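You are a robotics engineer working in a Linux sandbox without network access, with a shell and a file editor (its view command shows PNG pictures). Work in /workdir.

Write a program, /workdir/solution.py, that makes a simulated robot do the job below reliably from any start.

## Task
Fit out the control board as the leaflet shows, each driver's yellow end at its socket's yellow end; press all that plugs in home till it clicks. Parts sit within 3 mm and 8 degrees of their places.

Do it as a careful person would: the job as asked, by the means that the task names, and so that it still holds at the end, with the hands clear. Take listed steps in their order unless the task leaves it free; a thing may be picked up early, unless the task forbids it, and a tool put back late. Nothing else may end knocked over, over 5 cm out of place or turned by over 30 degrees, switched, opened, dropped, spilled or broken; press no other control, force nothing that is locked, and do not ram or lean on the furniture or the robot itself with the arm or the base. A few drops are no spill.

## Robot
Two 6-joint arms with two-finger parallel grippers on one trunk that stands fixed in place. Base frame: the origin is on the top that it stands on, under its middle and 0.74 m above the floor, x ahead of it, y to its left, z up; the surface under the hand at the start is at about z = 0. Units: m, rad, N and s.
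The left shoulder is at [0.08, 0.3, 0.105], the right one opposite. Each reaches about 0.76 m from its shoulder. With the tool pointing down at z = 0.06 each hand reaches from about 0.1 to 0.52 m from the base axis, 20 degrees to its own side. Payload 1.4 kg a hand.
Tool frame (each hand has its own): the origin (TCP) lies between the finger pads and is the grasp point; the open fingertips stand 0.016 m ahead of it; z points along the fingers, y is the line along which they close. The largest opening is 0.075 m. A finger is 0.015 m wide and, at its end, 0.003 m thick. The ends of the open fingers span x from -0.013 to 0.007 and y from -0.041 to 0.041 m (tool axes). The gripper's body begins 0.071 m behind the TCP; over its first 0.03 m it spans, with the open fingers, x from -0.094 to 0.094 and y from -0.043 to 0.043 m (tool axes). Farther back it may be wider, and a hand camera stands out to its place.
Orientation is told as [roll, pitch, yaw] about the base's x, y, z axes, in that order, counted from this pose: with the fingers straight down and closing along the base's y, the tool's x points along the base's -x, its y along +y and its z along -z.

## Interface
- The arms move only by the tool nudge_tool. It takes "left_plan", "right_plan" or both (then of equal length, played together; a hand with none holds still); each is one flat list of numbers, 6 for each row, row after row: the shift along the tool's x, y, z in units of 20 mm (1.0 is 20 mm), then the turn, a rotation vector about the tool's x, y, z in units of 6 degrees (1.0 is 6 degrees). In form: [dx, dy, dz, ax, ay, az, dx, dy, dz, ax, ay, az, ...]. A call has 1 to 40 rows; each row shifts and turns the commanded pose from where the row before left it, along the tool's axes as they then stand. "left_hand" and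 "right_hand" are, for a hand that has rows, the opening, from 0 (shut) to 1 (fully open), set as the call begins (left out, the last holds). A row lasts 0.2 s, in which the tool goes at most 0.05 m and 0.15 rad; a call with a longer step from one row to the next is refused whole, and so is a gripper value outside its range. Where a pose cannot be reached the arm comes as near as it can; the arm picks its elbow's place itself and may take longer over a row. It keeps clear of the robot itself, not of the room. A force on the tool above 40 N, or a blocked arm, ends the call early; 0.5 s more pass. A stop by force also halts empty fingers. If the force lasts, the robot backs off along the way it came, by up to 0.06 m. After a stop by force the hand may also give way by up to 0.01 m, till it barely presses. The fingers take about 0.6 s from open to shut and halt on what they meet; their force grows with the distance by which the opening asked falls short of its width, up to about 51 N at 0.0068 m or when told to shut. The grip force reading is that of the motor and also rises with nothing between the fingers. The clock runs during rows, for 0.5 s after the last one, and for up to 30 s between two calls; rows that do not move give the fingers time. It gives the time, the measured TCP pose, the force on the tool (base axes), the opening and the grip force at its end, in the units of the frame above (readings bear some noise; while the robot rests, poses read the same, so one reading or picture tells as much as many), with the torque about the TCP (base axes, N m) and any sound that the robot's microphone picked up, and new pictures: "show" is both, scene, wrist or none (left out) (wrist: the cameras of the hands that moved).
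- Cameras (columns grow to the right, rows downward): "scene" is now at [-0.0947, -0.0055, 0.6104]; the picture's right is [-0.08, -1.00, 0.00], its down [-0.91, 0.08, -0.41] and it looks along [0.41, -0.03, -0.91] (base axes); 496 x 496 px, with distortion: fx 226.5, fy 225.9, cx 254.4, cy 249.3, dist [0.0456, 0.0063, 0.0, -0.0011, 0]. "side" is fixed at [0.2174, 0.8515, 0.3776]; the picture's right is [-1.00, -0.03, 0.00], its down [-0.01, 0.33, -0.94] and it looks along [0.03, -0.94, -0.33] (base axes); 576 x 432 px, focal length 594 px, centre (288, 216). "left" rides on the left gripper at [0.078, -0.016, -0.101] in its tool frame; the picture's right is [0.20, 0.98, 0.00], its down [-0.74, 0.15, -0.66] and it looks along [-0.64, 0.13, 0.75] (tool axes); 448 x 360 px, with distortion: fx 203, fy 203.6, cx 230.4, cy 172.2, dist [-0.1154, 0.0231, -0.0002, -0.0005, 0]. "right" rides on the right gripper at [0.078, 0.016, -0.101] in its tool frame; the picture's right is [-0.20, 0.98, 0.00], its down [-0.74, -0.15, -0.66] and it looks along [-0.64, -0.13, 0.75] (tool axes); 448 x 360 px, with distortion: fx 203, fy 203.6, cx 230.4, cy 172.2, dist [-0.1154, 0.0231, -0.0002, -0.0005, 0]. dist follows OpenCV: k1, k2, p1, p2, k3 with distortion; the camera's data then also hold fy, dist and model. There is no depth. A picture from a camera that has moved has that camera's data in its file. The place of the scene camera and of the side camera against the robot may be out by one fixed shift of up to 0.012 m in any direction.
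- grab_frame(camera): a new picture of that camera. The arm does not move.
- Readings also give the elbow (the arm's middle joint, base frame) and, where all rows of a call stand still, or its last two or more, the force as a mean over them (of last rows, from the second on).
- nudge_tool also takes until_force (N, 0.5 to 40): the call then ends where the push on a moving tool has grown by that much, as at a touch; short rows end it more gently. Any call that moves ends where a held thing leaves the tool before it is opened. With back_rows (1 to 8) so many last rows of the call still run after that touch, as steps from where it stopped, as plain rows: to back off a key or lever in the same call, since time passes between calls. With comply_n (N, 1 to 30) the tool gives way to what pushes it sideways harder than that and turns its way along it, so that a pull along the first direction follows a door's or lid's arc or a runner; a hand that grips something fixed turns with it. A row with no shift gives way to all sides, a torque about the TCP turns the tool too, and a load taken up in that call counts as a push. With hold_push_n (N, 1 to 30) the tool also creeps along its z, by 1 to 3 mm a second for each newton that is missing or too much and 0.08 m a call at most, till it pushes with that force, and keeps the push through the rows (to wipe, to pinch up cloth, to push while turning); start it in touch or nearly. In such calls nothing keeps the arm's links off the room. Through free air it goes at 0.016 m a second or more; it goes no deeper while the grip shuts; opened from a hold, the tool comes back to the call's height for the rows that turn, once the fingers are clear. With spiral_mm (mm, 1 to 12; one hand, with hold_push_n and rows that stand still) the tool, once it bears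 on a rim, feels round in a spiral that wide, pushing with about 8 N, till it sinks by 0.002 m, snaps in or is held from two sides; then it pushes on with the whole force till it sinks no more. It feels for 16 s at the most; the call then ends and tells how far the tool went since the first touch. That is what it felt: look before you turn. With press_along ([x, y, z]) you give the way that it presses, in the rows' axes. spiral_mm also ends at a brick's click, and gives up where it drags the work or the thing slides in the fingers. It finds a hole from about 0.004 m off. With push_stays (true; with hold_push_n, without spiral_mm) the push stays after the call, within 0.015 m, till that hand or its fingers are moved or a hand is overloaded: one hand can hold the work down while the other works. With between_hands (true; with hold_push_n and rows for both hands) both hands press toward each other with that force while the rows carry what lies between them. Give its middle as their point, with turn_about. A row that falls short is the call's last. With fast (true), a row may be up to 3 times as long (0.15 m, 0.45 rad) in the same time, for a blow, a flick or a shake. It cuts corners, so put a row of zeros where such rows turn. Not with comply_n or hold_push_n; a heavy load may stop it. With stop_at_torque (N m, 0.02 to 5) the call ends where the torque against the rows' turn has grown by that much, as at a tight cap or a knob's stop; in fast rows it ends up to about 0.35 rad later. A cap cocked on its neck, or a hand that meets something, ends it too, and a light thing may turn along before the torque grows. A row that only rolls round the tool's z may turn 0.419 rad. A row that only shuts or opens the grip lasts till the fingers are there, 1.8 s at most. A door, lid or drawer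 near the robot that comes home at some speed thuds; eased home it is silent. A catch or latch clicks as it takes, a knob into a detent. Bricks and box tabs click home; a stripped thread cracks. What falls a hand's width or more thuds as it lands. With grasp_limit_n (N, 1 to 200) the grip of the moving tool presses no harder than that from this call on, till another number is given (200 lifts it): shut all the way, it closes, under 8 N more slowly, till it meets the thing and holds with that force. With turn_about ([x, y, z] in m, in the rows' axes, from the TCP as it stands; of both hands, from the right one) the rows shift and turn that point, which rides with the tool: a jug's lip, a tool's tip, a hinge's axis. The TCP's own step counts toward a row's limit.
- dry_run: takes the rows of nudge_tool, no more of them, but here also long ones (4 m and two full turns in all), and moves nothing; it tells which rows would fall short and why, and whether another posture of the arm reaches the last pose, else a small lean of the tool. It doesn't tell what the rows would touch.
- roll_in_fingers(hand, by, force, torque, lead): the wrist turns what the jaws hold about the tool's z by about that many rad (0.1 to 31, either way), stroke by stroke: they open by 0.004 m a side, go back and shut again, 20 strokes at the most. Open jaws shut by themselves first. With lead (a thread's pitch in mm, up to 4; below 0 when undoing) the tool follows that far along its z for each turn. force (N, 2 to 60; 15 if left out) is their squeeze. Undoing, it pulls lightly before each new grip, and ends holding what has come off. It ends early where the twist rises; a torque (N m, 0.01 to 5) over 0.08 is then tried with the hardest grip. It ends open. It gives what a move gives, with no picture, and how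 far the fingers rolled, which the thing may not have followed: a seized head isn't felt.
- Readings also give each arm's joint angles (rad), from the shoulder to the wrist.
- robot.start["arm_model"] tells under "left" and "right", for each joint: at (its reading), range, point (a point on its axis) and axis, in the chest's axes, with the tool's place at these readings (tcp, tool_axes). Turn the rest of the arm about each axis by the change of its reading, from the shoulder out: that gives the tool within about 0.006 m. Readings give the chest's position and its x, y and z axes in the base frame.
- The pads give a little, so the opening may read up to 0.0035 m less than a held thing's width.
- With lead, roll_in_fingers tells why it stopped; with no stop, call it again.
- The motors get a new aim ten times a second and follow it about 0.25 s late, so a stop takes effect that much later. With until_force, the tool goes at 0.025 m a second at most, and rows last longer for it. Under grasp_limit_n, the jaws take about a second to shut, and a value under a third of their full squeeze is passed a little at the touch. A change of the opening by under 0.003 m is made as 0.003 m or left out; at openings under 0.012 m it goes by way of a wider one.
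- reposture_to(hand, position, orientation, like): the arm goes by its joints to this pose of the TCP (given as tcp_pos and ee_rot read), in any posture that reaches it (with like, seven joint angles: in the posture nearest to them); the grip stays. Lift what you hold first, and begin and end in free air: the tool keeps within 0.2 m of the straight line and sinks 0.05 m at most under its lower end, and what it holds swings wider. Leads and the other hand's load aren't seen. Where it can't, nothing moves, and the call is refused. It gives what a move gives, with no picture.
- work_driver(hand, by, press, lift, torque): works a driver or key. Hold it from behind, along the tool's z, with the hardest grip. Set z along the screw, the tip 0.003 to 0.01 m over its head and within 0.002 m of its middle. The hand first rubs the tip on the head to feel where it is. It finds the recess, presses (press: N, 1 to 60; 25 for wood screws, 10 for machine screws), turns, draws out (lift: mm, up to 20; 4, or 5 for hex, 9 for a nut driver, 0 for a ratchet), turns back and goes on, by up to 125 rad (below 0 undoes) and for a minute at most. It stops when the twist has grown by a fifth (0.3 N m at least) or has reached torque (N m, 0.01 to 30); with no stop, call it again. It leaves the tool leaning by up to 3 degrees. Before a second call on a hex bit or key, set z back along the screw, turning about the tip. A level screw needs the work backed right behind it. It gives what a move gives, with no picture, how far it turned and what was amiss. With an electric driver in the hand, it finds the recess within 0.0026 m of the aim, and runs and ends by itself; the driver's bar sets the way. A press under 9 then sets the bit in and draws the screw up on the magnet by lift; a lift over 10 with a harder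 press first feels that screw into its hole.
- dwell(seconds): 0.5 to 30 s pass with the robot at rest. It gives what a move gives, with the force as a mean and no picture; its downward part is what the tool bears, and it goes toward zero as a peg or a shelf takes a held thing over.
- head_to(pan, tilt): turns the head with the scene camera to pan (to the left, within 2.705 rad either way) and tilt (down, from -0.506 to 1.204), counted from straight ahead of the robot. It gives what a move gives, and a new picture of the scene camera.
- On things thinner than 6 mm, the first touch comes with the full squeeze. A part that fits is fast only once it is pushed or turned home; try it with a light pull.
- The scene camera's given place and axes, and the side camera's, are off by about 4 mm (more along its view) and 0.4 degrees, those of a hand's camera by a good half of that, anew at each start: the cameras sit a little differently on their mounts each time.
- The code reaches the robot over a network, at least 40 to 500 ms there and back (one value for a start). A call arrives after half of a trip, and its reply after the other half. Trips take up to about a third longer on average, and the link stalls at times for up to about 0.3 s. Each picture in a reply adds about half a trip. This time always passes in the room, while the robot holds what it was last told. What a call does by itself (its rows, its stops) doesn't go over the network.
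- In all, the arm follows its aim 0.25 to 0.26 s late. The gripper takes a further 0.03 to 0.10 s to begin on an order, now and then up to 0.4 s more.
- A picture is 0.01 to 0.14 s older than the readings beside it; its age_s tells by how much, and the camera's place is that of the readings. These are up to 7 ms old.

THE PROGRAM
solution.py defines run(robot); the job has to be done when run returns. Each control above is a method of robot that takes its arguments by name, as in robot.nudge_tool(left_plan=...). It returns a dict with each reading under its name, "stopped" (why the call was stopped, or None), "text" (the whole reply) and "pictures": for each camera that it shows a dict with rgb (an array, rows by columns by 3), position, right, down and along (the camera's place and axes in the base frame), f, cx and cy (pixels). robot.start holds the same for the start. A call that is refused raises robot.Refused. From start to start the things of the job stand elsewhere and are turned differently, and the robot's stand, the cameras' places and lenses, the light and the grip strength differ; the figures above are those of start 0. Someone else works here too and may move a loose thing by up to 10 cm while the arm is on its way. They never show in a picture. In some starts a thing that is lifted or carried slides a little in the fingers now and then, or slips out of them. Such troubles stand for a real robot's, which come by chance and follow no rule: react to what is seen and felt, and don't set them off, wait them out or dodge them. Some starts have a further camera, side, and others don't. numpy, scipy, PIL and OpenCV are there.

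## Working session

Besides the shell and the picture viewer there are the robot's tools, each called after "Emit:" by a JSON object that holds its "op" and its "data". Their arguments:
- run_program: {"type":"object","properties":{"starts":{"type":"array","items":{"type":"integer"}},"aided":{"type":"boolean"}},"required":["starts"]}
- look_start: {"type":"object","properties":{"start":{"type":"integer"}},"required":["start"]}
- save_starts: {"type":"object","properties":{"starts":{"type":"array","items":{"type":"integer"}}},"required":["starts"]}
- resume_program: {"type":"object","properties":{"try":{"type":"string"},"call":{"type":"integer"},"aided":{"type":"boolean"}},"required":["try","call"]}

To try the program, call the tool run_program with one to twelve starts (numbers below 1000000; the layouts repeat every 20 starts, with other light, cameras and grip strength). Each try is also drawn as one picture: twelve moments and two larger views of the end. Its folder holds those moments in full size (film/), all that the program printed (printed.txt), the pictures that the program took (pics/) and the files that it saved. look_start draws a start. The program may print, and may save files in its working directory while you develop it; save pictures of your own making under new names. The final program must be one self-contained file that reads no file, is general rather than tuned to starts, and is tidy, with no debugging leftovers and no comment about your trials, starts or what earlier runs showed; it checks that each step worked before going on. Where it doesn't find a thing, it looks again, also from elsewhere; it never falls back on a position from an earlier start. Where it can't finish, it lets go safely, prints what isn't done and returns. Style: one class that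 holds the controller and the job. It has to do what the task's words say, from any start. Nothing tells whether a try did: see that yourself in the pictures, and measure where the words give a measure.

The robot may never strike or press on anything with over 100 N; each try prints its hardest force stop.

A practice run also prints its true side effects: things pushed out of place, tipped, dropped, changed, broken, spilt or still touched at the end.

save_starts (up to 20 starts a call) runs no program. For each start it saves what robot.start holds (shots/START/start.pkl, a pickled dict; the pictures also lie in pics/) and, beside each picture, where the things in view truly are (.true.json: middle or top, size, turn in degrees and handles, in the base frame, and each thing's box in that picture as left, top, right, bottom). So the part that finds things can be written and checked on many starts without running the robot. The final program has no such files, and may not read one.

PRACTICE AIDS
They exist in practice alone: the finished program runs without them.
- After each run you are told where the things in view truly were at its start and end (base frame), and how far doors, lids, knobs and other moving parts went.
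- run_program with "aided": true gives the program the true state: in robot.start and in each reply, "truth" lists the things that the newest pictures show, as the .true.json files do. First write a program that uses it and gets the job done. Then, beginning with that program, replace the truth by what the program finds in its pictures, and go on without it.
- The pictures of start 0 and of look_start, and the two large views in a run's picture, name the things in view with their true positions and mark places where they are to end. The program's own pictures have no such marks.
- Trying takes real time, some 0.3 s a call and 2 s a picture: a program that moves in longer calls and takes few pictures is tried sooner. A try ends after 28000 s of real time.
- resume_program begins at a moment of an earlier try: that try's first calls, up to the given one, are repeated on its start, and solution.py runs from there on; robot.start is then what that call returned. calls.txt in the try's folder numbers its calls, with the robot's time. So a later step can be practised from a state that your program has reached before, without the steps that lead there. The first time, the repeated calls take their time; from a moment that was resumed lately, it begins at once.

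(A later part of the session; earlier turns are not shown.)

```bash
cd /workdir; cat src/k_plug.py
```

```text
from j_handle import *

SEARCH_GRID = np.stack(np.meshgrid(*[np.arange(-16, 17) * 0.00025] * 2), -1)
PLAY = dict(driver=1.1, fuse=1.1, relay=1, radio=0.7, stick=0.7, bridge=0.8)
IN_MOUTH, LONG_PLUG, HOME, MOST_STRAIN, BACKING = 0.003, 0.01, 0.002, 0.12, 7


class Job(Job):
    # ------------------------------------------------------------ pressing

    def press(self, hand, point, way, travel, forces):
        """Moves the tool along a way and presses there ever harder, till it clicks or gives way. The push stays."""
        clicks, touch = self.clicks, self.joints(hand, shifted(self.tool(hand), way * travel))[0]
        path = self.leg(hand, self.q[hand], touch, 0.004)
        for force in forces:
            aim = touch + strain(hand, touch, point, way * force)
            if joint_room(aim) < 0.01 or norm((tool_at(hand, aim) - tool_at(hand, touch))[:3, 3]) > MOST_STRAIN:
                break
            self.aims[hand] = aim
            stopped = self.follow(hand, np.r_[path, self.leg(hand, path[-1], aim, 0.008, 0.04)[1:], [aim] * 2])
            gone, path = gap(self.tool(hand), self.links(hand, touch)[-1], point), aim[None]
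            self.log('press', hand, force, np.array(self.reply.get(hand + '_mean force', 0)), gone * 1e3, self.reply.get('heard', ''))
            if stopped:
                self.log('STOPPED', stopped)
                del self.aims[hand]
            if stopped or self.clicks > clicks or norm(gone[:3]) > 0.012:
                break

    def fingertips(self, hand, points, along, push, depth, walls, extra=0, other=None):
        """The best pose, in the board's frame, for shut fingers to push on one of these points; it must be free at a depth."""
        R, way = facing(along) @ spin(Z_AXIS, self.rng.uniform(-np.pi, np.pi, len(points))), unit(push)
        tips = TIP + np.clip((way @ R)[:, :1] * 0.03, -0.004, 0.004) * X_AXIS
        M = pose(R, points - (R @ tips[..., None])[..., 0])
        q, reach = self.joints(hand, np.array([shifted(M, depth * way), shifted(M, -0.03 * way)]))
        aim = strain(hand, q[0], points, push)
        cost = 2 * norm(aim) + pinch_cost(reach.min(0), 0.25) + extra
        order = [k for k in np.argsort(cost) if reach[:, k].min() > 0.05 and joint_room(q[0, k] + aim[k]) > 0.03]
        other = joined([walls_of(*shape) for shape in self.arm_shapes(OTHER[hand], other)])
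        for first in range(0, len(order), 60):
            some = np.array(order[first:first + 60])
            room = np.minimum(self.room(hand, q[:, some], walls, 0), self.room(hand, q[:, some], other, 0) - 0.022).min(0)
            if room.max() > 0.002:
                k = some[np.argmin(np.where(room > 0.002, cost[some] + pinch_cost(room, 0.008), np.inf))]
                return Record(cost=cost[k], hand=hand, q=q[0, k], M=inv(self.board.X) @ M[k], point=carry(inv(M[k]), points[k]))
        return Record(cost=np.inf)

    def press_with_tips(self, tips, part, way, forces):
        """Brings shut fingers to where they are to press, looking on the way, and presses."""
        self.fingers(tips.hand, 0)
        self.approach(tips.hand, shifted(self.board.X @ tips.M, -0.008 * way), -0.017 * way)
        for off in (0.008, 0.004):
            self.look(tips.hand, part)
            self.settle(tips.hand, shifted(self.board.X @ tips.M, -off * way), 0.001)
        self.press(tips.hand, carry(self.tool(tips.hand), tips.point), way, 0.005, forces)

    def backing(self, hand, seat, q, count=4000):
        """How a hand can back the control board against a level push into a seat, with the other arm at a posture."""
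        aside = self.rng.uniform(-0.06, 0.025, count)
        spots = np.c_[seat[0, 3] + aside, np.full(count, -seat[1, 3]), self.rng.uniform(0.016, 0.03, count)]
        other = Record(q={OTHER[hand]: q}, opening={OTHER[hand]: 0.02})
        return self.fingertips(hand, carry(self.board.X, spots), 0.35 * self.rng.normal(size=(count, 3)) - Z_AXIS,
                               BACKING * (self.board.X @ seat)[:3, 2], -0.009, self.walls(None), 20 * abs(aside), other)

    def back_board(self, hand, part, seat, q):
        tips = self.backing(hand, seat, q)
        self.log('hold', hand, tips.cost, tips.M[:3, 3] if np.isfinite(tips.cost) else '')
        if not np.isfinite(tips.cost):
            raise Setback(f'the {hand} hand cannot back the control board')
        self.press_with_tips(tips, part, (self.board.X @ seat)[:3, 2], [BACKING])

    # ------------------------------------------------------------ plugging a part in

    def tool_for(self, part, seat, lift, aside=(0, 0)):
        """The tool's pose that puts its part over the seat."""
        return self.board.X @ seat @ pose(p=[*aside, lift]) @ inv(part.X)

    def on_seat(self, part, seat):
        """A part's pose in the frame of its seat."""
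        return inv(self.board.X @ seat) @ self.where(part)

    def rise(self, part, seat):
        """How far a part's highest side still stands off its seat."""
        return carry(self.on_seat(part, seat), part.shape.verts * [1, 1, 0])[:, 2].max()

    def sunk(self, part, seat, depth=IN_MOUTH):
        """Whether a part's plug is at least so deep in the socket."""
        off = gap(self.on_seat(part, seat), np.eye(4), np.zeros(3))
        return self.rise(part, seat) < part.shape.plug - depth and norm(off[:3] * [1, 1, 0.3]) < 0.005 and norm(off[3:]) < 0.3

    def bear(self, part, seat, risen):
        """Takes in that a part stood on the rim of its socket before it rose by so much."""
        X, axis = seat @ pose(p=(part.shape.plug + risen) * Z_AXIS), np.r_[seat[:3, 2], 0, 0, 0]
        self.loosen(part, IN_FINGERS / 2)
        self.fuse(part, self.board, Record(X=X, info=np.outer(axis, axis) / 0.0006 ** 2, pull=np.zeros(6)), X[:3, 3])

    def likeliest(self, part, seat, misses):
        """Where to aim beside the seat, when the part did not go in with the tool at these poses in the seat's frame."""
        cov = seat[:3, :2].T @ self.belief(part, self.board, pivot=seat[:3, 3]).cov[:3, :3] @ seat[:3, :2]
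        cov += (0.0004 + 0.00015 * len(misses)) ** 2 * np.eye(2)
        chance = np.exp(-(SEARCH_GRID @ np.linalg.inv(cov) * SEARCH_GRID).sum(-1) / 2)
        for M in misses:
            chance *= 1 - 0.9 * np.exp(-(norm(SEARCH_GRID - (M @ part.X)[:2, 3]) / MM / PLAY[part.shape.kind]) ** 4)
        return SEARCH_GRID.reshape(-1, 2)[blur(chance, 2).argmax()]

    def push(self, part, travel, forces):
        hand, X = part.holder, self.where(part)
        self.press(hand, X[:3, 3], -X[:3, 2], travel, forces)
        self.ease(hand)

    def hover(self, part, seat, lift, aside=(0, 0), within=0.001):
        """Holds a part over its seat, provided that the hand, as it now holds the part, has room to plug it in."""
        hand = part.holder
        q, reach = self.joints(hand, self.tool_for(part, seat, 0, aside))
        if reach < 0 or self.room(hand, q, self.walls(None, [part]), load=False) < -0.0025:
            raise Setback(f'the {part.name} sits askew in the fingers')
        self.settle(hand, self.tool_for(part, seat, part.shape.plug + lift, aside), within, 6)

    def enter(self, part, seat, aside):
        """Sets a held part lightly on its socket, and again if it lands wide of the aim."""
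        for _ in range(4):
            self.hover(part, seat, 0.0015, aside, 0.0005)
            self.push(part, np.clip(self.on_seat(part, seat)[2, 3] - part.shape.plug + 0.0025, 0.002, 0.008), [5])
            self.log('PECK', aside * 1e3, gap(self.on_seat(part, seat), np.eye(4), np.zeros(3)) * 1e3)
            wide = norm(self.on_seat(part, seat)[:2, 3] - aside)
            if wide < 0.8 * MM * PLAY[part.shape.kind] or self.sunk(part, seat):
                break
        if wide > 0.005:
            raise Setback(f'the {part.name} is held off its socket')

    def tug(self, part):
        """Pulls lightly at a held part; tells how far it rose."""
        hand, X = part.holder, self.where(part)
        self.press(hand, X[:3, 3], X[:3, 2], 0.007, [2])
        self.ease(hand)
        self.log('PULL', (self.where(part) - X)[:3, 3] @ X[:3, 2] * 1e3)
        return (self.where(part) - X)[:3, 3] @ X[:3, 2]

    def drive_in(self, part, seat, eyes):
        """Pushes a part that has been set on its socket; tells whether the socket has taken it."""
        clicks, long = self.clicks, part.shape.plug > LONG_PLUG
        self.push(part, 0, [8, 13] if long else [10, 14, 18, 22])
        if self.clicks == clicks:
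            for eye in eyes:
                self.look(eye, part)
            self.log('SEAT', gap(self.on_seat(part, seat), np.eye(4), np.zeros(3)) * 1e3, self.rise(part, seat) * 1e3)
            risen = 0 if long and self.sunk(part, seat) else self.tug(part)
            if risen > 0.002:
                self.bear(part, seat, risen)
                return False
        for _ in range(2):
            if self.clicks == clicks and part.shape.kind != 'bridge':
                self.push(part, 0, [10, 14, 18] if long else [14, 18, 22, 25])
        return True

    def plug_in(self, part, seat):
        """Brings a held part to its socket, feels for the way in, presses and lets go; tells whether it clicked."""
        hand, helper, level = part.holder, OTHER[part.holder], part.shape.kind == 'stick'
        eyes, misses, clicks, self.trying = [hand], [], self.clicks, (hand, inv(part.X))
        self.rest(helper)
        self.approach(hand, self.tool_for(part, seat, part.shape.plug + 0.004), 0.035 * Z_AXIS)
        self.look(hand, part)
        if level and self.watch(part):
            self.look(helper, part)
        self.hover(part, seat, 0.004)
        sure = self.look(hand, part).board and part.shape.kind != 'bridge'
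        if level:
            self.back_board(helper, part, seat, self.q[hand])
        for attempt in range(10 if level else 6):
            if not level and attempt == bool(sure) and self.watch(part):
                self.look(helper, part)
                eyes.append(helper)
            self.enter(part, seat, self.likeliest(part, seat, misses))
            misses.append(inv(self.board.X @ seat) @ self.tool(hand))
            if self.drive_in(part, seat, eyes):
                self.let_go(part, 'board')
                return self.clicks > clicks
        raise Setback(f'the {part.name} does not go in')

    def press_home(self, part, seat):
        """Presses on the top of a part that stands in its socket; tells the hand that did, and whether it clicked."""
        for hand in HANDS:
            self.rest(hand)
        way, clicks, top = -(self.board.X @ seat)[:3, 2], self.clicks, carry(self.where(part), part.shape.top)
        walls, depth = self.walls(None, [part]), max(self.rise(part, seat), 0) + 0.001
        along, level = way + 0.25 * self.rng.normal(size=(1500, 3)), part.shape.kind == 'stick'
        along -= level * self.rng.uniform(0, 2, (1500, 1)) * Z_AXIS
        forces = [10, 14, 18] if level else [12, 18, 22, 26, 30, 34]
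        options = [self.fingertips(hand, np.tile(top, (1500, 1)), along, forces[-2] * way, depth, walls) for hand in HANDS]
        for tips in options:
            tips.cost += self.backing(OTHER[tips.hand], seat, tips.q).cost if level and np.isfinite(tips.cost) else 0
        tips = min(options, key=lambda tips: tips.cost)
        if not np.isfinite(tips.cost):
            raise Setback(f'no hand can press on the {part.name}')
        hand = tips.hand
        if level:
            self.back_board(OTHER[hand], part, seat, tips.q)
        self.press_with_tips(tips, part, way, forces)
        self.ease(hand)
        self.settle(hand, shifted(self.tool(hand), -0.025 * way), tries=1)
        return hand, self.clicks > clicks
```

```bash
cd /workdir; cat src/j_handle.py src/l_job.py
```

```text
from i_grasps import *

IN_FINGERS = scatter([0.0012, 0.0004, 0.0012], [0.025, 0.07, 0.025])
SLIPS = {None: scatter([0.004, 0.004, 0.0003], [0.03, 0.03, 0.15]), 'board': scatter([0.0015, 0.0015, 0.004], [0.1, 0.1, 0.06]),
         **dict.fromkeys(HANDS, scatter([0.003, 0.0003, 0.003], [0.02, 0.2, 0.02]))}
SOFTS = [(1.2, 4), (0.5, 3), (0, 4)]
PLAIN = ('stick', 'relay')


def support(fit, miss, cov):
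    """The log likelihood of a fit, if the belief that it misses has this covariance."""
    pull, firm = fit.pull + fit.info @ miss, np.eye(6) + cov @ fit.info
    return (pull @ np.linalg.solve(firm, cov @ pull) - np.linalg.slogdet(firm)[1]) / 2


class Job(Job):
    # ------------------------------------------------------------ taking and passing a part

    def fit_part(self, part, view, belief, wide):
        """The best fit of a part within the belief, or within the wide one if that is clearly better."""
        shape, others = part.shape, self.others(view, part)
        grounds = [*BEDS, PAINT['pcb']] if shape.kind == 'bridge' else grounds_round(view, belief.pivot, 1.5 * shape.radius)
        X, _, area = merit(view, shape, belief.X, others, grounds, 12)
        if area < (450 if shape.kind in PLAIN else 80):
            return None
        if shape.kind in PLAIN:
            fits = [trace(view, shape, others, prior, self.rng) for prior in (belief, wide, wide)]
        else:
            fits = [align(view, shape, belief.X, others, belief, SOFTS[1:])]
            fits += [align(view, shape, start, others, wide, SOFTS) for start in (belief.X, X)]
        for fit in filter(None, fits):
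            colour, fit.near = merit(view, shape, fit.X, others, grounds)[1] / area, fit is fits[0]
            if shape.kind in PLAIN:
                fit.value = fit.score + (0.05 + 8 / fit.length) * fit.near
                fit.there = fit.score + 2 * colour > 2.8 or part.holder in HANDS
            else:
                fit.value = colour + fit.edges / area + (0.1 + 40 / area) * fit.near
                fit.there = max(colour + 0.5 * fit.edges / area, fit.edges / area + 0.3 * (part.holder in HANDS)) > 0.2 - 0.5 * fit.near
            fit.words = 'area', int(area), 'colour', colour, 'values', np.array([f.value for f in fits if f and hasattr(f, 'value')])
        return max(filter(None, fits), key=lambda fit: (fit.there, fit.value), default=None)

    def sight_part(self, part, view):
        """Measures a part in a picture; tells whether it is there, or None if the picture cannot show it."""
        belief, size = self.belief(part, view), part.shape.radius / MM
        own, slip = belief.J[:, part.cells], SLIPS[part.holder]
        wide = Record(X=belief.X, pivot=belief.pivot, cov=belief.cov + own @ slip @ own.T)
        fit = self.fit_part(part, view, belief, wide)
        if fit is None:
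            return None
        # A part's outline tells little of its distance and of how it leans toward the camera.
        doubt = scatter([1e-4, 1e-4, norm(belief.pivot) / size], np.array([0.8, 0.8, 0.15]) / size, facing(belief.pivot))
        fit.pull, fit.info = (np.linalg.solve(np.eye(6) + fit.info @ doubt, term) for term in (fit.pull, fit.info))
        miss = gap(fit.X, belief.X, belief.pivot)
        odds = support(fit, miss, wide.cov) - support(fit, miss, belief.cov)
        self.log('part', part.name, part.holder, view.name, 'near' if fit.near else 'wide', fit.there, *fit.words, 'miss', miss * 1e3, 'odds', odds)
        if fit.there:
            self.loosen(part, slip * (not fit.near and odds > (-1 if part.shape.kind in PLAIN else 4)))
            self.fuse(part, view, fit, belief.pivot)
        return bool(fit.there)

    def look(self, hand, part):
        """Measures the boards and a part in a picture from a hand; tells what was seen of the control board and the part."""
        view = self.snap(hand)
        board = self.sight_board(view)
        for tray in self.trays.values():
            self.sight_large(tray, view)
        seen = Record(board=board, part=self.sight_part(part, view))
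        self.shown(view, part)
        return seen

    def watch(self, part):
        """Brings the free hand's camera to see a held part from another side; tells whether it could."""
        hand, spot = OTHER[part.holder], self.where(part)[:3, 3]
        own = unit(carry(self.tool(part.holder), self.mounts[part.holder][:3, 3]) - spot)
        try:
            self.viewpoint(hand, spot, 0.11, 0.3, lambda side, far: 3 * (side @ own) ** 2 + 3 * (side[:, 2] - 0.45) ** 2 + 10 * far,
                           part, -0.72, 12000)
        except Setback:
            return False
        return True

    def approach(self, hand, M, away):
        """Goes to a pose that lies off M by a move, or by as much of it as the arm can reach."""
        q, reach = self.joints(hand, shifted(M, np.linspace(0, 1, 8)[:, None] * away))
        if reach[0] < 0:
            raise Setback(f'the {hand} hand cannot reach there')
        self.travel(hand, q[np.cumprod(reach[1:] > 0.03).sum()])

    def fingers(self, hand, opening):
        self.nudge(hand, STILL, opening)

    def withdraw(self, hand, width, distance):
        """Opens the fingers and draws them back; the robot may halt once as the thing leaves them."""
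        self.fingers(hand, wide_of(width))
        M = backed(self.tool(hand), distance)
        if self.slide(hand, M):
            self.slide(hand, M)

    def check_grasp(self, hand, part, grasp):
        """Gives up a grasp that no longer suits the part as it is now seen; else tells how much room it leaves."""
        q, reach = self.joints(hand, self.where(part) @ grasp.G)
        room = self.room(hand, q, self.walls(hand, [part]), np.array([grasp.width, wide_of(grasp.width)])[:, None, None], False).min()
        self.log('grasp', hand, 'reach', reach, 'room', room * 1e3)
        if reach < 0.01 or room < (-0.0005 if part.holder in HANDS else -0.0035):
            raise Setback(f'the {hand} hand has no room to take the {part.name}')
        return room

    def take(self, hand, part, grasp):
        """Brings open fingers round a part, looking at it on the way, and shuts them."""
        self.trying = hand, grasp.G
        depth = min(TIP[2] - carry(inv(grasp.G), part.shape.verts)[:, 2].min(), 0.025)
        self.fingers(hand, wide_of(grasp.width))
        M = backed(self.where(part) @ grasp.G, depth + 0.004)
        self.approach(hand, M, -0.026 * M[:3, 2])
        for back in (depth + 0.004, depth + 0.004, 0):
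            if self.look(hand, part).part is False and part.holder not in HANDS:
                self.forget(part)
                raise Setback(f'the {part.name} is not where it was')
            tight = self.check_grasp(hand, part, grasp) < 0.004 and part.holder not in HANDS
            self.settle(hand, backed(self.where(part) @ grasp.G, back))
        off = gap(inv(self.tool(hand)) @ self.where(part), inv(grasp.G), np.zeros(3))
        if norm(off[:3] * ([0.8, 0.8, 0.45] if tight else 1)) > 0.003:
            raise Setback(f'the {hand} hand is held off the {part.name}')
        self.fingers(hand, 0)
        self.log('shut', hand, self.opening[hand] * 1e3, grasp.width * 1e3, self.reply[hand + '_gripper_force'], off[:3] * 1e3)
        if not -grasp.give < self.opening[hand] - grasp.width < 0.002 or self.opening[hand] < 0.0004:
            self.fingers(hand, wide_of(grasp.width))
            self.back_off(hand)
            if part.holder not in HANDS:
                self.forget(part)
            raise Setback(f'the {hand} hand has missed the {part.name}')
        off *= [1, 0, 0.5, 0, 1, 0]  # The fingers centre the part, and may have been stopped by what it lies on.
        self.place(part, twist(off, np.zeros(3)) @ inv(grasp.G), IN_FINGERS + np.diag(off * off), hand)
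        part.grasp = grasp

    def pick(self, hand, part, grasp):
        self.rest(OTHER[hand])
        lift = self.lift_of(part)
        self.take(hand, part, grasp)
        self.settle(hand, shifted(self.tool(hand), lift), tries=1)
        self.look(hand, part)

    def meeting(self, part, grasp, count=20000):
        """A posture for the hand that holds a part, in which the other can take it."""
        giver, taker = part.holder, OTHER[part.holder]
        turns = facing(self.rng.normal(size=(count, 3))) @ spin(Z_AXIS, self.rng.uniform(-np.pi, np.pi, count))
        M = pose(turns, self.rng.uniform((0.2, -0.12, 0.12), (0.38, 0.12, 0.27), (count, 3)))
        N = M @ part.X @ grasp.G
        keep = (joints_for(giver, M)[1] > 0.1) & (joints_for(taker, N)[1] > 0.1)
        (a, reach_a), (b, reach_b) = (self.joints(hand, np.array([T[keep], backed(T[keep], 0.055)])) for hand, T in ((giver, M), (taker, N)))
        cost = 3 * pinch_cost(np.minimum(reach_a, reach_b).min(0), 0.35) + 0.2 * norm((a[0] - self.q[giver]) * JOINT_WEIGHTS) + 3 * M[keep, 2, 3]
        walls = self.walls(None)
        for k in np.argsort(cost)[:600]:
            if min(self.room(giver, a[:, k], walls).min(), self.room(taker, b[:, k], walls).min()) < 0.025:
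                continue
            arms = [self.arm_shapes(hand, Record(q={hand: q[0, k]}, opening=self.opening))[:-1] for hand, q in ((giver, a), (taker, b))]
            if all(self.room(hand, q[:, k], joined([walls_of(*link) for link in arm])).min() > 0.025
                   for hand, q, arm in zip((taker, giver), (b, a), arms)):
                return a[0, k]
        raise Setback('the hands find no place to meet')

    def pass_on(self, part, grasp):
        giver, taker, width = part.holder, OTHER[part.holder], part.grasp.width
        self.trying = taker, grasp.G
        self.rest(taker)
        self.travel(giver, self.meeting(part, grasp))
        self.look(giver, part)
        if self.watch(part):
            self.look(taker, part)
        self.check_grasp(taker, part, grasp)
        self.take(taker, part, grasp)
        self.withdraw(giver, width, 0.045)
        for hand in (taker, giver):
            self.look(hand, part)
        self.rest(giver)

    def set_down(self, part, count=4000):
        """Lays a held part on a free spot of the table or of a parts board."""
        hand, shape = part.holder, part.shape
        R = facing(0.4 * self.rng.normal(size=(count, 3)) - Z_AXIS) @ spin(Z_AXIS, self.rng.uniform(-np.pi, np.pi, count))
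        X = pose(R @ part.X[:3, :3])
        spots = np.c_[self.rng.uniform((0.17, -0.4), (0.45, 0.4), (count, 2)), self.rng.choice([0, 0.009], count)]
        points, own = carry(X, shape.verts), carry(X @ inv(part.X), hand_shape(hand, wide_of(part.grasp.width)).verts)
        drop = np.maximum(points[..., 2].min(1) - own[..., 2].min(1), 0) + 0.002
        X = shifted(X, spots - np.c_[points.mean(1)[:, :2], points[..., 2].min(1) - drop])
        M = X @ inv(part.X)
        q, reach = self.joints(hand, np.array([M, backed(M, 0.035), shifted(M, 0.04 * Z_AXIS)]))
        cost = pinch_cost(reach.min(0), 0.3) + 3 * norm(spots - (0.3, 0, 0)) + 200 * drop - 3 * (X[:, 2, :3] @ shape.ups.T).max(1)
        walls, floors = self.walls(None), self.floors()
        free = (reach.min(0) > 0.06) & (clearance(walls, spots[:, None] + 0.004 * Z_AXIS) > 0.003)
        for k in [k for k in np.argsort(cost) if free[k]][:600]:
            patch = np.c_[carry(X[k], shape.skin)[:, :2], np.full(len(shape.skin), spots[k, 2])]
            around = (patch + 0.012 * np.array([X_AXIS, -X_AXIS, Y_AXIS, -Y_AXIS])[:, None]).reshape(-1, 3)
            if (clearance(walls, around + 0.004 * Z_AXIS) > 0 > clearance(floors, patch[:, None] - 0.002 * Z_AXIS).max()
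                    and self.room(hand, q[:, k], walls, wide_of(part.grasp.width), False).min() > 0.001):
                self.rest(OTHER[hand])
                self.travel(hand, q[2, k])
                self.settle(hand, M[k], 0.001)
                self.let_go(part, None)
                self.forget(part)
                self.shunned.clear()
                return
        raise Setback(f'there is no free spot for the {part.name}')

    def shift(self, part):
        """Moves a part that cannot be gripped properly where it lies to a free spot."""
        rough = self.rough_grasps(part)
        for hand, grasps in sorted(((hand, self.picks(hand, part, rough)) for hand in HANDS), key=lambda pair: cheapest(pair[1])):
            if len(grasps.cost):
                self.pick(hand, part, some(grasps, grasps.cost.argmin()))
                return self.set_down(part)
        self.forget(part)
        raise Setback(f'no hand can take the {part.name}')

    def let_go(self, part, holder):
        """Opens the fingers round a part that the table or the control board bears, and draws them back."""
        hand = part.holder
        self.release(part, holder)
        self.withdraw(hand, part.grasp.width, 0.035)

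    def release(self, part, holder):
        self.place(part, (inv(self.board.X) if holder else np.eye(4)) @ self.where(part), scatter(0.001, 0.04), holder)

    def shown(self, view, part):
        pass
from k_plug import *

TOO_AWKWARD = 12
TROUBLES = (Setback, ValueError, LookupError, cv2.error)


class Job(Job):
    # ------------------------------------------------------------ the job

    def socket_of(self, part, step):
        """The seat of a step in which a part stands, if it does."""
        depth = IN_MOUTH if step.shape.plug > LONG_PLUG else -0.0015
        return next((seat for seat in step.seat @ np.array(step.shape.twins) if self.sunk(part, seat, depth)), None)

    def confirm(self, step, part, seat, hand, clicked):
        """A part that has been put in is done if it has clicked, or is seen to sit low after being pressed twice."""
        self.ease(OTHER[hand])
        seen = clicked or self.look(hand, part).part
        self.log('END', step.name, clicked, seen, gap(self.on_seat(part, seat), np.eye(4), np.zeros(3)) * 1e3)
        low = self.sunk(part, seat) and self.rise(part, seat) < HOME
        if seen is False:
            self.forget(part)
        elif clicked or low and (step.presses > 1 or step.shape.kind == 'bridge'):
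            self.place(part, seat, scatter(0.0003, 0.01), 'board')
            step.part = part
        self.back_off(OTHER[hand])

    def ease_of(self, part):
        return min(cheapest(self.picks(hand, part)) for hand in HANDS)

    def advance(self, step):
        """Takes the next action that a step needs."""
        held = [part for part in self.parts if part.holder in HANDS]
        if held and held[0].shape is not step.shape:
            return self.set_down(held[0])
        fitted = [other.part for other in self.steps]
        parts = held or [part for part in self.parts if part.shape is step.shape and part.X is not None and part not in fitted]
        if not parts:
            return self.find_parts(step.shape)
        part = min(parts, key=lambda part: part.holder is None and self.socket_of(part, step) is None and self.ease_of(part))
        seat = None if held else self.socket_of(part, step)
        if seat is not None and step.presses < 2:
            step.presses += 1
            return self.confirm(step, part, seat, *self.press_home(part, seat))
        plan = self.best_plan(part, step)
        if plan.cost > TOO_AWKWARD * (1 + step.shifts) or len(self.shunned) > 3:
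            step.shifts += 1
            return self.set_down(part) if held else self.shift(part)
        self.log('PLAN', step.name, plan.cost, plan.hands, np.array([g.cost for g in plan.grasps]))
        if not held:
            step.presses = 0
            self.pick(plan.hands[0], part, plan.grasps[0])
        elif len(plan.hands) > 1:
            self.pass_on(part, plan.grasps[1])
        else:
            seat = plan.grasps[0].seat
            self.confirm(step, part, seat, plan.hands[0], self.plug_in(part, seat))

    def attempt(self, action, *arguments):
        """Runs an action; after a setback the hands are drawn back and the board is checked. Tells whether it worked."""
        self.trying = None
        try:
            action(*arguments)
            return True
        except TROUBLES as trouble:
            print(trouble)
            self.log('SETBACK', trouble)
        self.shunned += [self.trying] if self.trying else []
        self.fence_in(0)
        for hand in sorted(HANDS, key=lambda hand: self.held(hand) is None):
            with suppress(*TROUBLES):
                self.back_off(hand)
        with suppress(*TROUBLES):
            self.sight_board(self.snap('scene'))
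        return False

    def fit(self, step):
        setbacks, self.shunned = 0, []
        for _ in range(40):
            if step.part is None and setbacks < 14:
                setbacks += not self.attempt(self.advance, step)

    def clear_away(self, hand):
        """Lays down what a hand still holds and takes the hand out of the way."""
        if self.held(hand):
            self.set_down(self.held(hand))
        self.rest(hand)

    def work(self):
        if self.first_look():
            for step in self.steps[:-1] + self.steps:
                self.fit(step)
            for hand in HANDS:
                any(self.attempt(self.clear_away, hand) for _ in range(3))
        undone = [step.name for step in self.steps if step.part is None]
        print('Not done: ' + ', '.join(undone) if undone else 'All parts are fitted.')
```

```bash
cd /workdir; cat src/a_geometry.py src/e_filter.py
```

```text
"""Fits out the control board with two arms.

Everything is found by matching drawn models against the pictures. One Kalman filter holds the places of all
things and the errors of both arms. A part that lies the wrong way for its socket is passed from hand to hand
till one hand can plug it in. Models are written in mm; all else is in m, rad and N.
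"""
from contextlib import suppress

import cv2
import numpy as np

F32 = np.float32
MM = 1e-3
X_AXIS, Y_AXIS, Z_AXIS = np.eye(3)
SKEW = -np.cross(np.eye(3)[:, None], np.eye(3)).reshape(3, 9)
DOWN = np.diag([-1.0, 1.0, -1.0])


class Record:
    """Named values."""

    def __init__(self, **values):
        vars(self).update(values)


# ---------------------------------------------------------------- poses

def norm(v):
    return np.linalg.norm(v, axis=-1)


def unit(v):
    return np.asarray(v, float) / norm(v)[..., None]


def rot(v):
    """Rotation matrices of rotation vectors."""
    v = np.asarray(v, float)
    angle = norm(v)[..., None, None] + 1e-12
    cross = (v @ SKEW).reshape(v.shape + (3,))
    return np.eye(3) + np.sin(angle) / angle * cross + (1 - np.cos(angle)) / angle ** 2 * (cross @ cross)


def spin(axis, angle):
    return rot(np.multiply.outer(angle, axis))


def turn_of(R):
    """Rotation vectors of rotation matrices."""
    vectors = [cv2.Rodrigues(r)[0] for r in np.reshape(R, (-1, 3, 3))]
    return np.reshape(vectors, R.shape[:-1])


def facing(d):
    """A rotation whose z axis is d."""
    d = unit(d)
    x = unit(np.cross(np.where(abs(d[..., 1:2]) < 0.9, Y_AXIS, X_AXIS), d))
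    return np.stack([x, np.cross(d, x), d], -1)


def pose(R=np.eye(3), p=(0, 0, 0)):
    M = np.zeros(np.broadcast_shapes(np.shape(R)[:-2], np.shape(p)[:-1]) + (4, 4))
    M[..., :3, :3], M[..., :3, 3], M[..., 3, 3] = R, p, 1
    return M


def shifted(M, d):
    return pose(M[..., :3, :3], M[..., :3, 3] + d)


def inv(M):
    R = np.swapaxes(M[..., :3, :3], -1, -2)
    return pose(R, -(R @ M[..., :3, 3:])[..., 0])


def carry(M, points):
    """Points (or one point) of a frame, or of each of many frames, in the outer frame."""
    points = np.asarray(points)
    origin = M[..., :3, 3] if points.ndim == 1 else M[..., None, :3, 3]
    return points @ np.swapaxes(M[..., :3, :3], -1, -2) + origin


def twist(d, pivot):
    """The motion that turns by d[3:] about the pivot and shifts by d[:3]."""
    R = rot(d[..., 3:])
    return pose(R, d[..., :3] + pivot - R @ pivot)


def gap(A, B, pivot):
    """The twist about the pivot that takes B to A."""
    D = A @ inv(B)
    return np.concatenate([carry(D, pivot) - pivot, turn_of(D[..., :3, :3])], -1)


def straight(A, B, step=0.03, turn=0.12):
    """Poses on the straight way from A to B."""
    d = gap(B, A, A[:3, 3])
    rows = max(1, int(np.ceil(max(norm(d[:3]) / step, norm(d[3:]) / turn))))
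    return twist(np.linspace(0, 1, rows + 1)[:, None] * d, A[:3, 3]) @ A


def scatter(shift, turn, R=np.eye(3)):
    """Covariance of a twist with these deviations along the axes of R."""
    axes = np.kron(np.eye(2), R)
    return axes @ np.diag(np.r_[np.broadcast_to(shift, 3), np.broadcast_to(turn, 3)] ** 2) @ axes.T


def cheapest_way(cost):
    """The cheapest chain of at most six steps from node 0 to node 1, or None."""
    total, ways = cost[0].copy(), [[0, k] for k in range(len(cost))]
    for _ in range(5):
        longer = total[:, None] + cost
        ways = [ways[j] + [k] if longer[j, k] < total[k] else ways[k] for k, j in enumerate(longer.argmin(0))]
        total = np.minimum(total, longer.min(0))
    return ways[1] if np.isfinite(total[1]) else None


# ---------------------------------------------------------------- arms

HANDS = ('left', 'right')
OTHER = {'left': 'right', 'right': 'left'}
SIDE = {'left': 1, 'right': -1}
SHOULDER, UPPER_ARM, FOREARM, WRIST = 0.02, 0.264, 0.25224, 0.074
TOOL = np.array([0.044, 0, 0.1663])
JOINT_AXES = np.array([Z_AXIS, Y_AXIS, Y_AXIS, Y_AXIS, X_AXIS, Z_AXIS])
LINKS = np.array([SHOULDER * X_AXIS, UPPER_ARM * Z_AXIS, FOREARM * Z_AXIS, WRIST * Z_AXIS, 0 * Z_AXIS, TOOL])
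LINK_MASSES = np.array([0, 1.3, 0.9, 0.45, 0.35, 0.7])
JOINT_LOW = np.array([-2.5, -1.5359, 0.25, -1.2957, -1.45, -2.0595])
JOINT_HIGH = np.array([2.5, 2.0595, 2.8141, 1.7760, 1.45, 2.0595])
JOINT_STIFFNESS = np.array([80, 80, 80, 10, 10, 10])
FULL_OPENING = 0.075


def arm_base(hand):
    return np.array([0.06, 0.3 * SIDE[hand], 0.105])


def link_frames(hand, q):
    """The frames at the six joints, each turned with its link, and last that of the tool."""
    turns, M, frames = pose(rot(q[..., None] * JOINT_AXES)), pose(p=arm_base(hand)), []
    for k, link in enumerate(pose(p=LINKS)):
        frames.append(M @ turns[..., k, :, :])
        M = frames[-1] @ link
    return np.stack(frames + [M], -3)


def tool_at(hand, q):
    return link_frames(hand, q)[..., -1, :, :]


def joints_for(hand, M):
    """Joint angles for tool poses, and the room left to the nearest limit (below 0: out of reach)."""
    R = M[..., :3, :3]
    wrist, z = M[..., :3, 3] - R @ TOOL - arm_base(hand), R[..., 2]
    swing = np.arctan2(wrist[..., 1], wrist[..., 0])
    c, s = np.cos(swing), np.sin(swing)
    pitch = np.arctan2(-c * z[..., 0] - s * z[..., 1], -z[..., 2]) + np.pi
    yaw = np.arcsin(np.clip(s * z[..., 0] - c * z[..., 1], -1, 1))
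    axis = np.stack([c * np.cos(pitch), s * np.cos(pitch), -np.sin(pitch)], -1)
    roll = -np.arctan2((axis * R[..., 1]).sum(-1), (axis * R[..., 0]).sum(-1))
    out = norm(wrist[..., :2]) - SHOULDER - WRIST * np.sin(pitch)
    up = wrist[..., 2] - WRIST * np.cos(pitch)
    stretch = (out ** 2 + up ** 2 - UPPER_ARM ** 2 - FOREARM ** 2) / (2 * UPPER_ARM * FOREARM)
    elbow = np.arccos(np.clip(stretch, -1, 1))
    lift = np.arctan2(out, up) - np.arctan2(FOREARM * np.sin(elbow), UPPER_ARM + FOREARM * np.cos(elbow))
    q = np.stack([swing, lift, elbow, pitch - lift - elbow, yaw, roll], -1)
    return q, joint_room(q) - np.maximum(stretch - 1, 0)


def gravity_torques(hand, q):
    frames = link_frames(hand, q)
    joints = frames[..., :6, :3, 3]
    centres = joints + (frames[..., :6, :3, :3] @ (LINKS / 2)[..., None])[..., 0]
    moment = np.cumsum((centres * LINK_MASSES[:, None])[..., ::-1, :], -2)[..., ::-1, :]
    lever = moment - joints * np.cumsum(LINK_MASSES[::-1])[::-1, None]
    axes = (frames[..., :6, :3, :3] @ JOINT_AXES[..., None])[..., 0]
    return 9.81 * (axes[..., 1] * lever[..., 0] - axes[..., 0] * lever[..., 1])


def strain(hand, q, point, force):
    """How far the joints' aims must lie beyond a posture for a point to press with a force."""
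    frames = link_frames(hand, q)[..., :6, :3, :]
    axes = (frames[..., :3] @ JOINT_AXES[..., None])[..., 0]
    return np.cross(axes, point[..., None, :] - frames[..., 3]) @ force / JOINT_STIFFNESS


def joint_room(q):
    return np.minimum(q - JOINT_LOW, JOINT_HIGH - q).min(-1)


def rows_for(path):
    """The plan of nudge_tool that leads along tool poses."""
    steps = inv(path[:-1]) @ path[1:]
    return np.c_[steps[:, :3, 3] / 0.02, turn_of(steps[:, :3, :3]) / np.radians(6)]


def tool_reading(reply, hand):
    roll, pitch, yaw = reply[hand + '_ee_rot']
    return pose(spin(Z_AXIS, yaw) @ spin(Y_AXIS, pitch) @ spin(X_AXIS, roll) @ DOWN, reply[hand + '_tcp_pos'])


def camera_reading(picture):
    u, _, vt = np.linalg.svd(np.array([picture['right'], picture['down'], picture['along']]).T)
    return pose(u @ vt, picture['position'])
from d_vision import *


# ---------------------------------------------------------------- the controller and the job

# Errors of an arm in the filter's state: joint offsets, their drift with posture, sag per N m, camera mount, base.
OFFSET, DRIFT, SAG, MOUNT, BASE = (np.arange(k, min(k + 6, 27)) for k in range(0, 27, 6))
DRIFT_SIZE = 0.0025
ARM_ERRORS = np.r_[np.radians([0.8, 0.7, 0.9, 4, 2.2, 3.2]), [DRIFT_SIZE] * 6, np.array([1, 1, 1.5, 3, 5, 5]) * 1e-3,
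                   [0.0028] * 3, [0.003] * 3, [0.0025] * 3]
USUAL_SAG = np.array([0, 0.5, 1.5, 3.5, 2, 0]) * 1e-3
FIRST = {'left': 0, 'right': 27, 'scene': 54, 'things': 60}
ON_TABLE = scatter([0.01, 0.01, 1e-4], [5e-4, 5e-4, 0.05])


def arm_scatter(hand):
    """Covariance of an arm's errors: whatever its joints' offsets are, its readings are nearly right at home."""
    home = joints_for(hand, pose(DOWN, [0.4, 0.3 * SIDE[hand], 0.12]))[0]
    mix = np.diag(ARM_ERRORS)
    mix[BASE, :6] = (tool_at(hand, home) - tool_at(hand, home + mix[:6, :6] / 100))[:, :3, 3].T * 100
    return mix @ mix.T


class Setback(Exception):
    """A step did not work; the caller may try it again."""


class Job:
    """Holds what is known about the robot and the table, moves the arms and fits the parts."""

    def setup(self, robot):
        self.robot = robot
        self.rng = np.random.default_rng(0)
        self.lenses, self.lens, self.gains, self.things, self.shunned = {}, {}, {}, [], []
        self.state = np.zeros(FIRST['things'])
        self.cov = np.diag(np.r_[np.zeros(FIRST['scene']), [0.008] * 3, [0.007] * 3] ** 2)
        for hand in HANDS:
            cells = slice(FIRST[hand], FIRST[hand] + len(ARM_ERRORS))
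            self.cov[cells, cells] = arm_scatter(hand)
        self.mounts = {h: inv(tool_reading(robot.start, h)) @ camera_reading(robot.start['pictures'][h]) for h in HANDS}
        self.q, self.opening, self.aims, self.fences, self.hints, self.clicks = {}, {}, {}, [], [], 0
        self.balls = {hand: hand_balls(hand, (0.006, 0.014, 0.035)) for hand in HANDS}
        self.close_balls = {hand: hand_balls(hand, (0.004, 0.016, 0.05)) for hand in HANDS}
        self.note(robot.start)
        self.board, self.leaflet = self.add('control board', board_shape()), self.add('leaflet', leaflet_shape())
        self.trays = {hand: self.add('parts board', parts_board_shape(hand)) for hand in HANDS}
        self.steps = leaflet_steps()
        self.parts = [self.add(step.shape.kind, step.shape) for step in self.steps]

    # ------------------------------------------------------------ the filter

    def add(self, name, shape, **more):
        thing = Record(name=name, shape=shape, X=None, holder=None, cells=np.arange(6) + len(self.state), **more)
        self.state, self.cov = np.pad(self.state, (0, 6)), np.pad(self.cov, (0, 6))
        self.things.append(thing)
        return thing

    def place(self, thing, X, cov, holder=None):
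        """Starts the estimate of a thing anew, in the frame of the table or of the hand or board that holds it."""
        thing.X, thing.holder = X, holder
        self.cov[thing.cells], self.cov[:, thing.cells] = 0, 0
        self.loosen(thing, cov)

    def loosen(self, thing, cov):
        self.cov[np.ix_(thing.cells, thing.cells)] += cov

    def note(self, reply):
        """Takes in the readings of a reply."""
        self.reply = reply
        self.clicks += any(sound in str(reply.get('heard')) for sound in ('snap', 'click'))
        for hand in HANDS:
            q = joints_for(hand, tool_reading(reply, hand))[0]
            moved = norm(q - self.q.get(hand, q))
            if moved > 0.002:
                kept, cells = 0.96 * np.exp(-moved / 0.8), FIRST[hand] + DRIFT
                self.state[cells] *= kept
                self.cov[cells] *= kept
                self.cov[:, cells] *= kept
                self.cov[cells, cells] += (1 - kept ** 2) * DRIFT_SIZE ** 2
            self.q[hand], self.opening[hand] = q, reply[hand + '_gripper_width']

    def joint_errors(self, hand, q, state):
        e = state[..., FIRST[hand]:]
        return e[..., OFFSET] + e[..., DRIFT] + (e[..., SAG] + USUAL_SAG) * gravity_torques(hand, q)

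    def links(self, hand, q, state=None):
        """Where the links and the tool truly are at these joint readings."""
        state = self.state if state is None else state
        return shifted(link_frames(hand, q + self.joint_errors(hand, q, state)), state[..., None, FIRST[hand] + BASE])

    def tool(self, hand, state=None):
        return self.links(hand, self.q[hand], state)[..., -1, :, :]

    def joints(self, hand, M):
        """The joint readings at which the tool truly is at these poses, and their room to the limits."""
        true, room = joints_for(hand, shifted(M, -self.state[FIRST[hand] + BASE]))
        q = true - self.joint_errors(hand, true - self.joint_errors(hand, true, self.state), self.state)
        return q, np.minimum(room, joint_room(q))

    def mount(self, hand, state):
        return twist(state[..., FIRST[hand] + MOUNT], self.mounts[hand][:3, 3]) @ self.mounts[hand]

    def camera(self, view, state=None):
        """The frame in which a measurement is made: that of a picture's camera, or the control board's for a touch."""
        state = self.state if state is None else state
        if view is self.board:
            return self.where(self.board, state)
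        if view.name == 'scene':
            return twist(state[..., FIRST['scene']:FIRST['things']], view.given[:3, 3]) @ view.given
        return self.links(view.name, view.q[view.name], state)[..., -1, :, :] @ self.mount(view.name, state)

    def where(self, thing, state=None):
        """A thing's pose in the base frame."""
        X = thing.X
        if state is not None and len(thing.cells):
            X = twist(state[..., thing.cells], carry(X, thing.shape.middle)) @ X
        if thing.holder is None:
            return X
        return (self.tool(thing.holder, state) if thing.holder in HANDS else self.where(self.board, state)) @ X

    def middle(self, thing):
        return carry(self.where(thing), thing.shape.middle)

    def belief(self, thing, view, state=None, pivot=None):
        """A thing's pose as a camera should see it, how that depends on the state, and how sure it is."""
        state = self.state if state is None else state
        cells = np.unique(np.r_[:FIRST['things'], self.board.cells, thing.cells])
        states = np.tile(state, (len(cells) + 1, 1))
        states[np.arange(len(cells)) + 1, cells] += 1e-4
        X = inv(self.camera(view, states)) @ self.where(thing, states)
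        pivot = carry(X[0], thing.shape.middle) if pivot is None else pivot
        J = np.zeros((6, len(state)))
        J[:, cells] = gap(X[1:], X[0], pivot).T / 1e-4
        return Record(X=X[0], pivot=pivot, J=J, cov=J @ self.cov @ J.T + 1e-10 * np.eye(6))

    def fuse(self, thing, view, fit, pivot):
        """Updates the whole state with the fit of one thing in one picture."""
        state = self.state
        for _ in range(3):
            belief = self.belief(thing, view, state, pivot)
            miss = gap(fit.X, belief.X, pivot) + belief.J @ (state - self.state)
            gain = self.cov @ belief.J.T @ np.linalg.inv(np.eye(6) + fit.info @ belief.cov)
            state = self.state + gain @ (fit.pull + fit.info @ miss)
        self.cov -= gain @ fit.info @ belief.J @ self.cov
        self.state, self.cov = state, (self.cov + self.cov.T) / 2
        for other in self.things:
            if other.X is not None:
                other.X = twist(state[other.cells], carry(other.X, other.shape.middle)) @ other.X
            state[other.cells] = 0

    # ------------------------------------------------------------ pictures

    def view_of(self, name, picture):
        """A picture at full and at half size."""
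        views, rgb = [], picture['rgb'].astype(F32) * self.gains.get(name, F32(1))
        for k in (1, 2):
            optics = (picture['f'] / k, picture.get('fy', picture['f']) / k, (picture['cx'] + 0.5) / k - 0.5,
                      (picture['cy'] + 0.5) / k - 0.5, tuple(picture.get('dist', [0] * 5)), rgb.shape[1::-1])
            if optics not in self.lenses:
                self.lenses[optics] = lens_of(*optics)
            views.append(Record(name=name, rgb=rgb, lens=self.lenses[optics], blur=0.65 if k == 1 else 0.4,
                                given=camera_reading(picture), q=dict(self.q), opening=dict(self.opening),
                                open=np.ones(rgb.shape[:2], F32)))
            rgb = halved(rgb)
        views[0].half, self.lens[name] = views[1], views[0].lens
        return views[0]

    def balance(self, name, picture):
        """Sets a camera's colour gains so that the wood in its picture has its usual colour."""
        view = self.masked(self.view_of(name, picture))
        px, shown = plan_pixels(view, self.camera(view), 0)
        near = (shown > 0.99)[60:-60, 35:190]
        rgb = cv2.remap(view.rgb, px, None, cv2.INTER_LINEAR)[60:-60, 35:190][near]
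        wood = rgb[(rgb[:, 0] > 1.05 * rgb[:, 1]) & (rgb[:, 1] > 1.1 * rgb[:, 2]) & (rgb[:, 0] > 70)]
        self.gains[name] = (np.array(PAINT['wood']) / np.median(wood, 0)).astype(F32)

    def masked(self, view, thing=None, things=None):
        """The view with what the robot and known things cover marked as not open."""
        others = self.others(view, thing, things)
        keys, _ = render(view.half.lens, np.array([(0, 0), view.half.lens.size]), BACKDROP, np.eye(4), others)
        covered = cv2.dilate((keys == 1).astype(np.uint8), np.ones((3, 3), np.uint8))
        view.open = 1 - cv2.resize(covered.astype(F32), view.lens.size)
        return view

    def arm_shapes(self, hand, view=None):
        """An arm and its hand as they stand now, or as they stood for a picture."""
        frames = self.links(hand, (view or self).q[hand])
        return list(zip(ARM_SHAPES, frames)) + [(hand_shape(hand, (view or self).opening[hand]), frames[-1])]

    def others(self, view, thing=None, things=None):
        """What may hide a thing in a picture, in the camera's frame."""
        shapes = [(t.shape, shifted(self.where(t), -0.003 * Z_AXIS * (t in self.trays.values())))
                  for t in (self.things if things is None else things) if t is not thing and t.X is not None]
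        shapes += self.arm_shapes('left', view) + self.arm_shapes('right', view)
        into = inv(self.camera(view))
        return [(shape, into @ X) for shape, X in shapes]

    def sight_fingers(self, view):
        """Learns how the camera sits on its hand from the fingers in its picture."""
        hand = view.name
        fingers = Record(shape=hand_shape(hand, self.opening[hand]), X=np.eye(4), holder=hand, cells=np.arange(0))
        belief = self.belief(fingers, view)
        fit = align(view.half, fingers.shape, belief.X, [], belief, [(4, 10), (2, 8), (0.8, 4)])
        fit = fit and align(view, fingers.shape, fit.X, [], belief, [(0, 6)])
        if fit:
            self.fuse(fingers, view, fit, belief.pivot)

    def sight_large(self, thing, view):
        """Measures the control board or a parts board in a picture; tells whether it is there, or None if little shows."""
        belief, others, shape = self.belief(thing, view), self.others(view, thing), thing.shape
        px, J = flow(view.lens, carry(belief.X, shape.marks), belief.pivot)
        shown = in_picture(view.lens, px, 5) & (carry(belief.X, shape.marks)[:, 2] > 0.03)
        if shown.sum() < 3:
            return None
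        doubt = np.sqrt(np.einsum('nij,jk,nik->n', J, belief.cov, J)[shown].max())
        X = belief.X
        if doubt > 3:
            X = lock(view.half, shape, X, others, belief.cov, belief.pivot, int(min(doubt + 3, 26)))[0]
        X, agree, tried = lock(view, shape, X, others, belief.cov + scatter(0.001, 0.005), belief.pivot, 8)
        seen = agree >= min(5, 1 + len(shape.marks) // 4, 3 if doubt < 4 and 2 * agree >= tried else 5)
        glimpsed = thing is self.board and 2 < tried <= 8 and doubt < 6
        if seen or glimpsed:
            fit = align(view, shape, X, others, belief, [(0, 4)]) if seen else align(view, shape, belief.X, others, belief, [(1, 5), (0, 5)])
        if not (seen or glimpsed) or not fit:
            if thing is self.board: self.log('large-no', thing.name, view.name, 'doubt', doubt, 'agree', agree, tried)
            return False if tried > 8 else None
        miss = gap(fit.X, belief.X, belief.pivot)
        surprise = miss @ np.linalg.solve(belief.cov, miss)
        self.log('large', thing.name, view.name, 'doubt', doubt, 'agree', agree, tried, 'cost', fit.cost, 'miss', miss * 1e3, 'chi', surprise)
        if not seen and (fit.cost > 1.25 or surprise > 8):
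            return False
        self.loosen(thing, ON_TABLE / 10 * (surprise > 15))
        self.fuse(thing, view, fit, belief.pivot)
        return seen or None

    def log(self, *words):
        print(*[np.round(w, 2) if isinstance(w, (float, np.ndarray, np.floating)) else w for w in words], flush=True)
```

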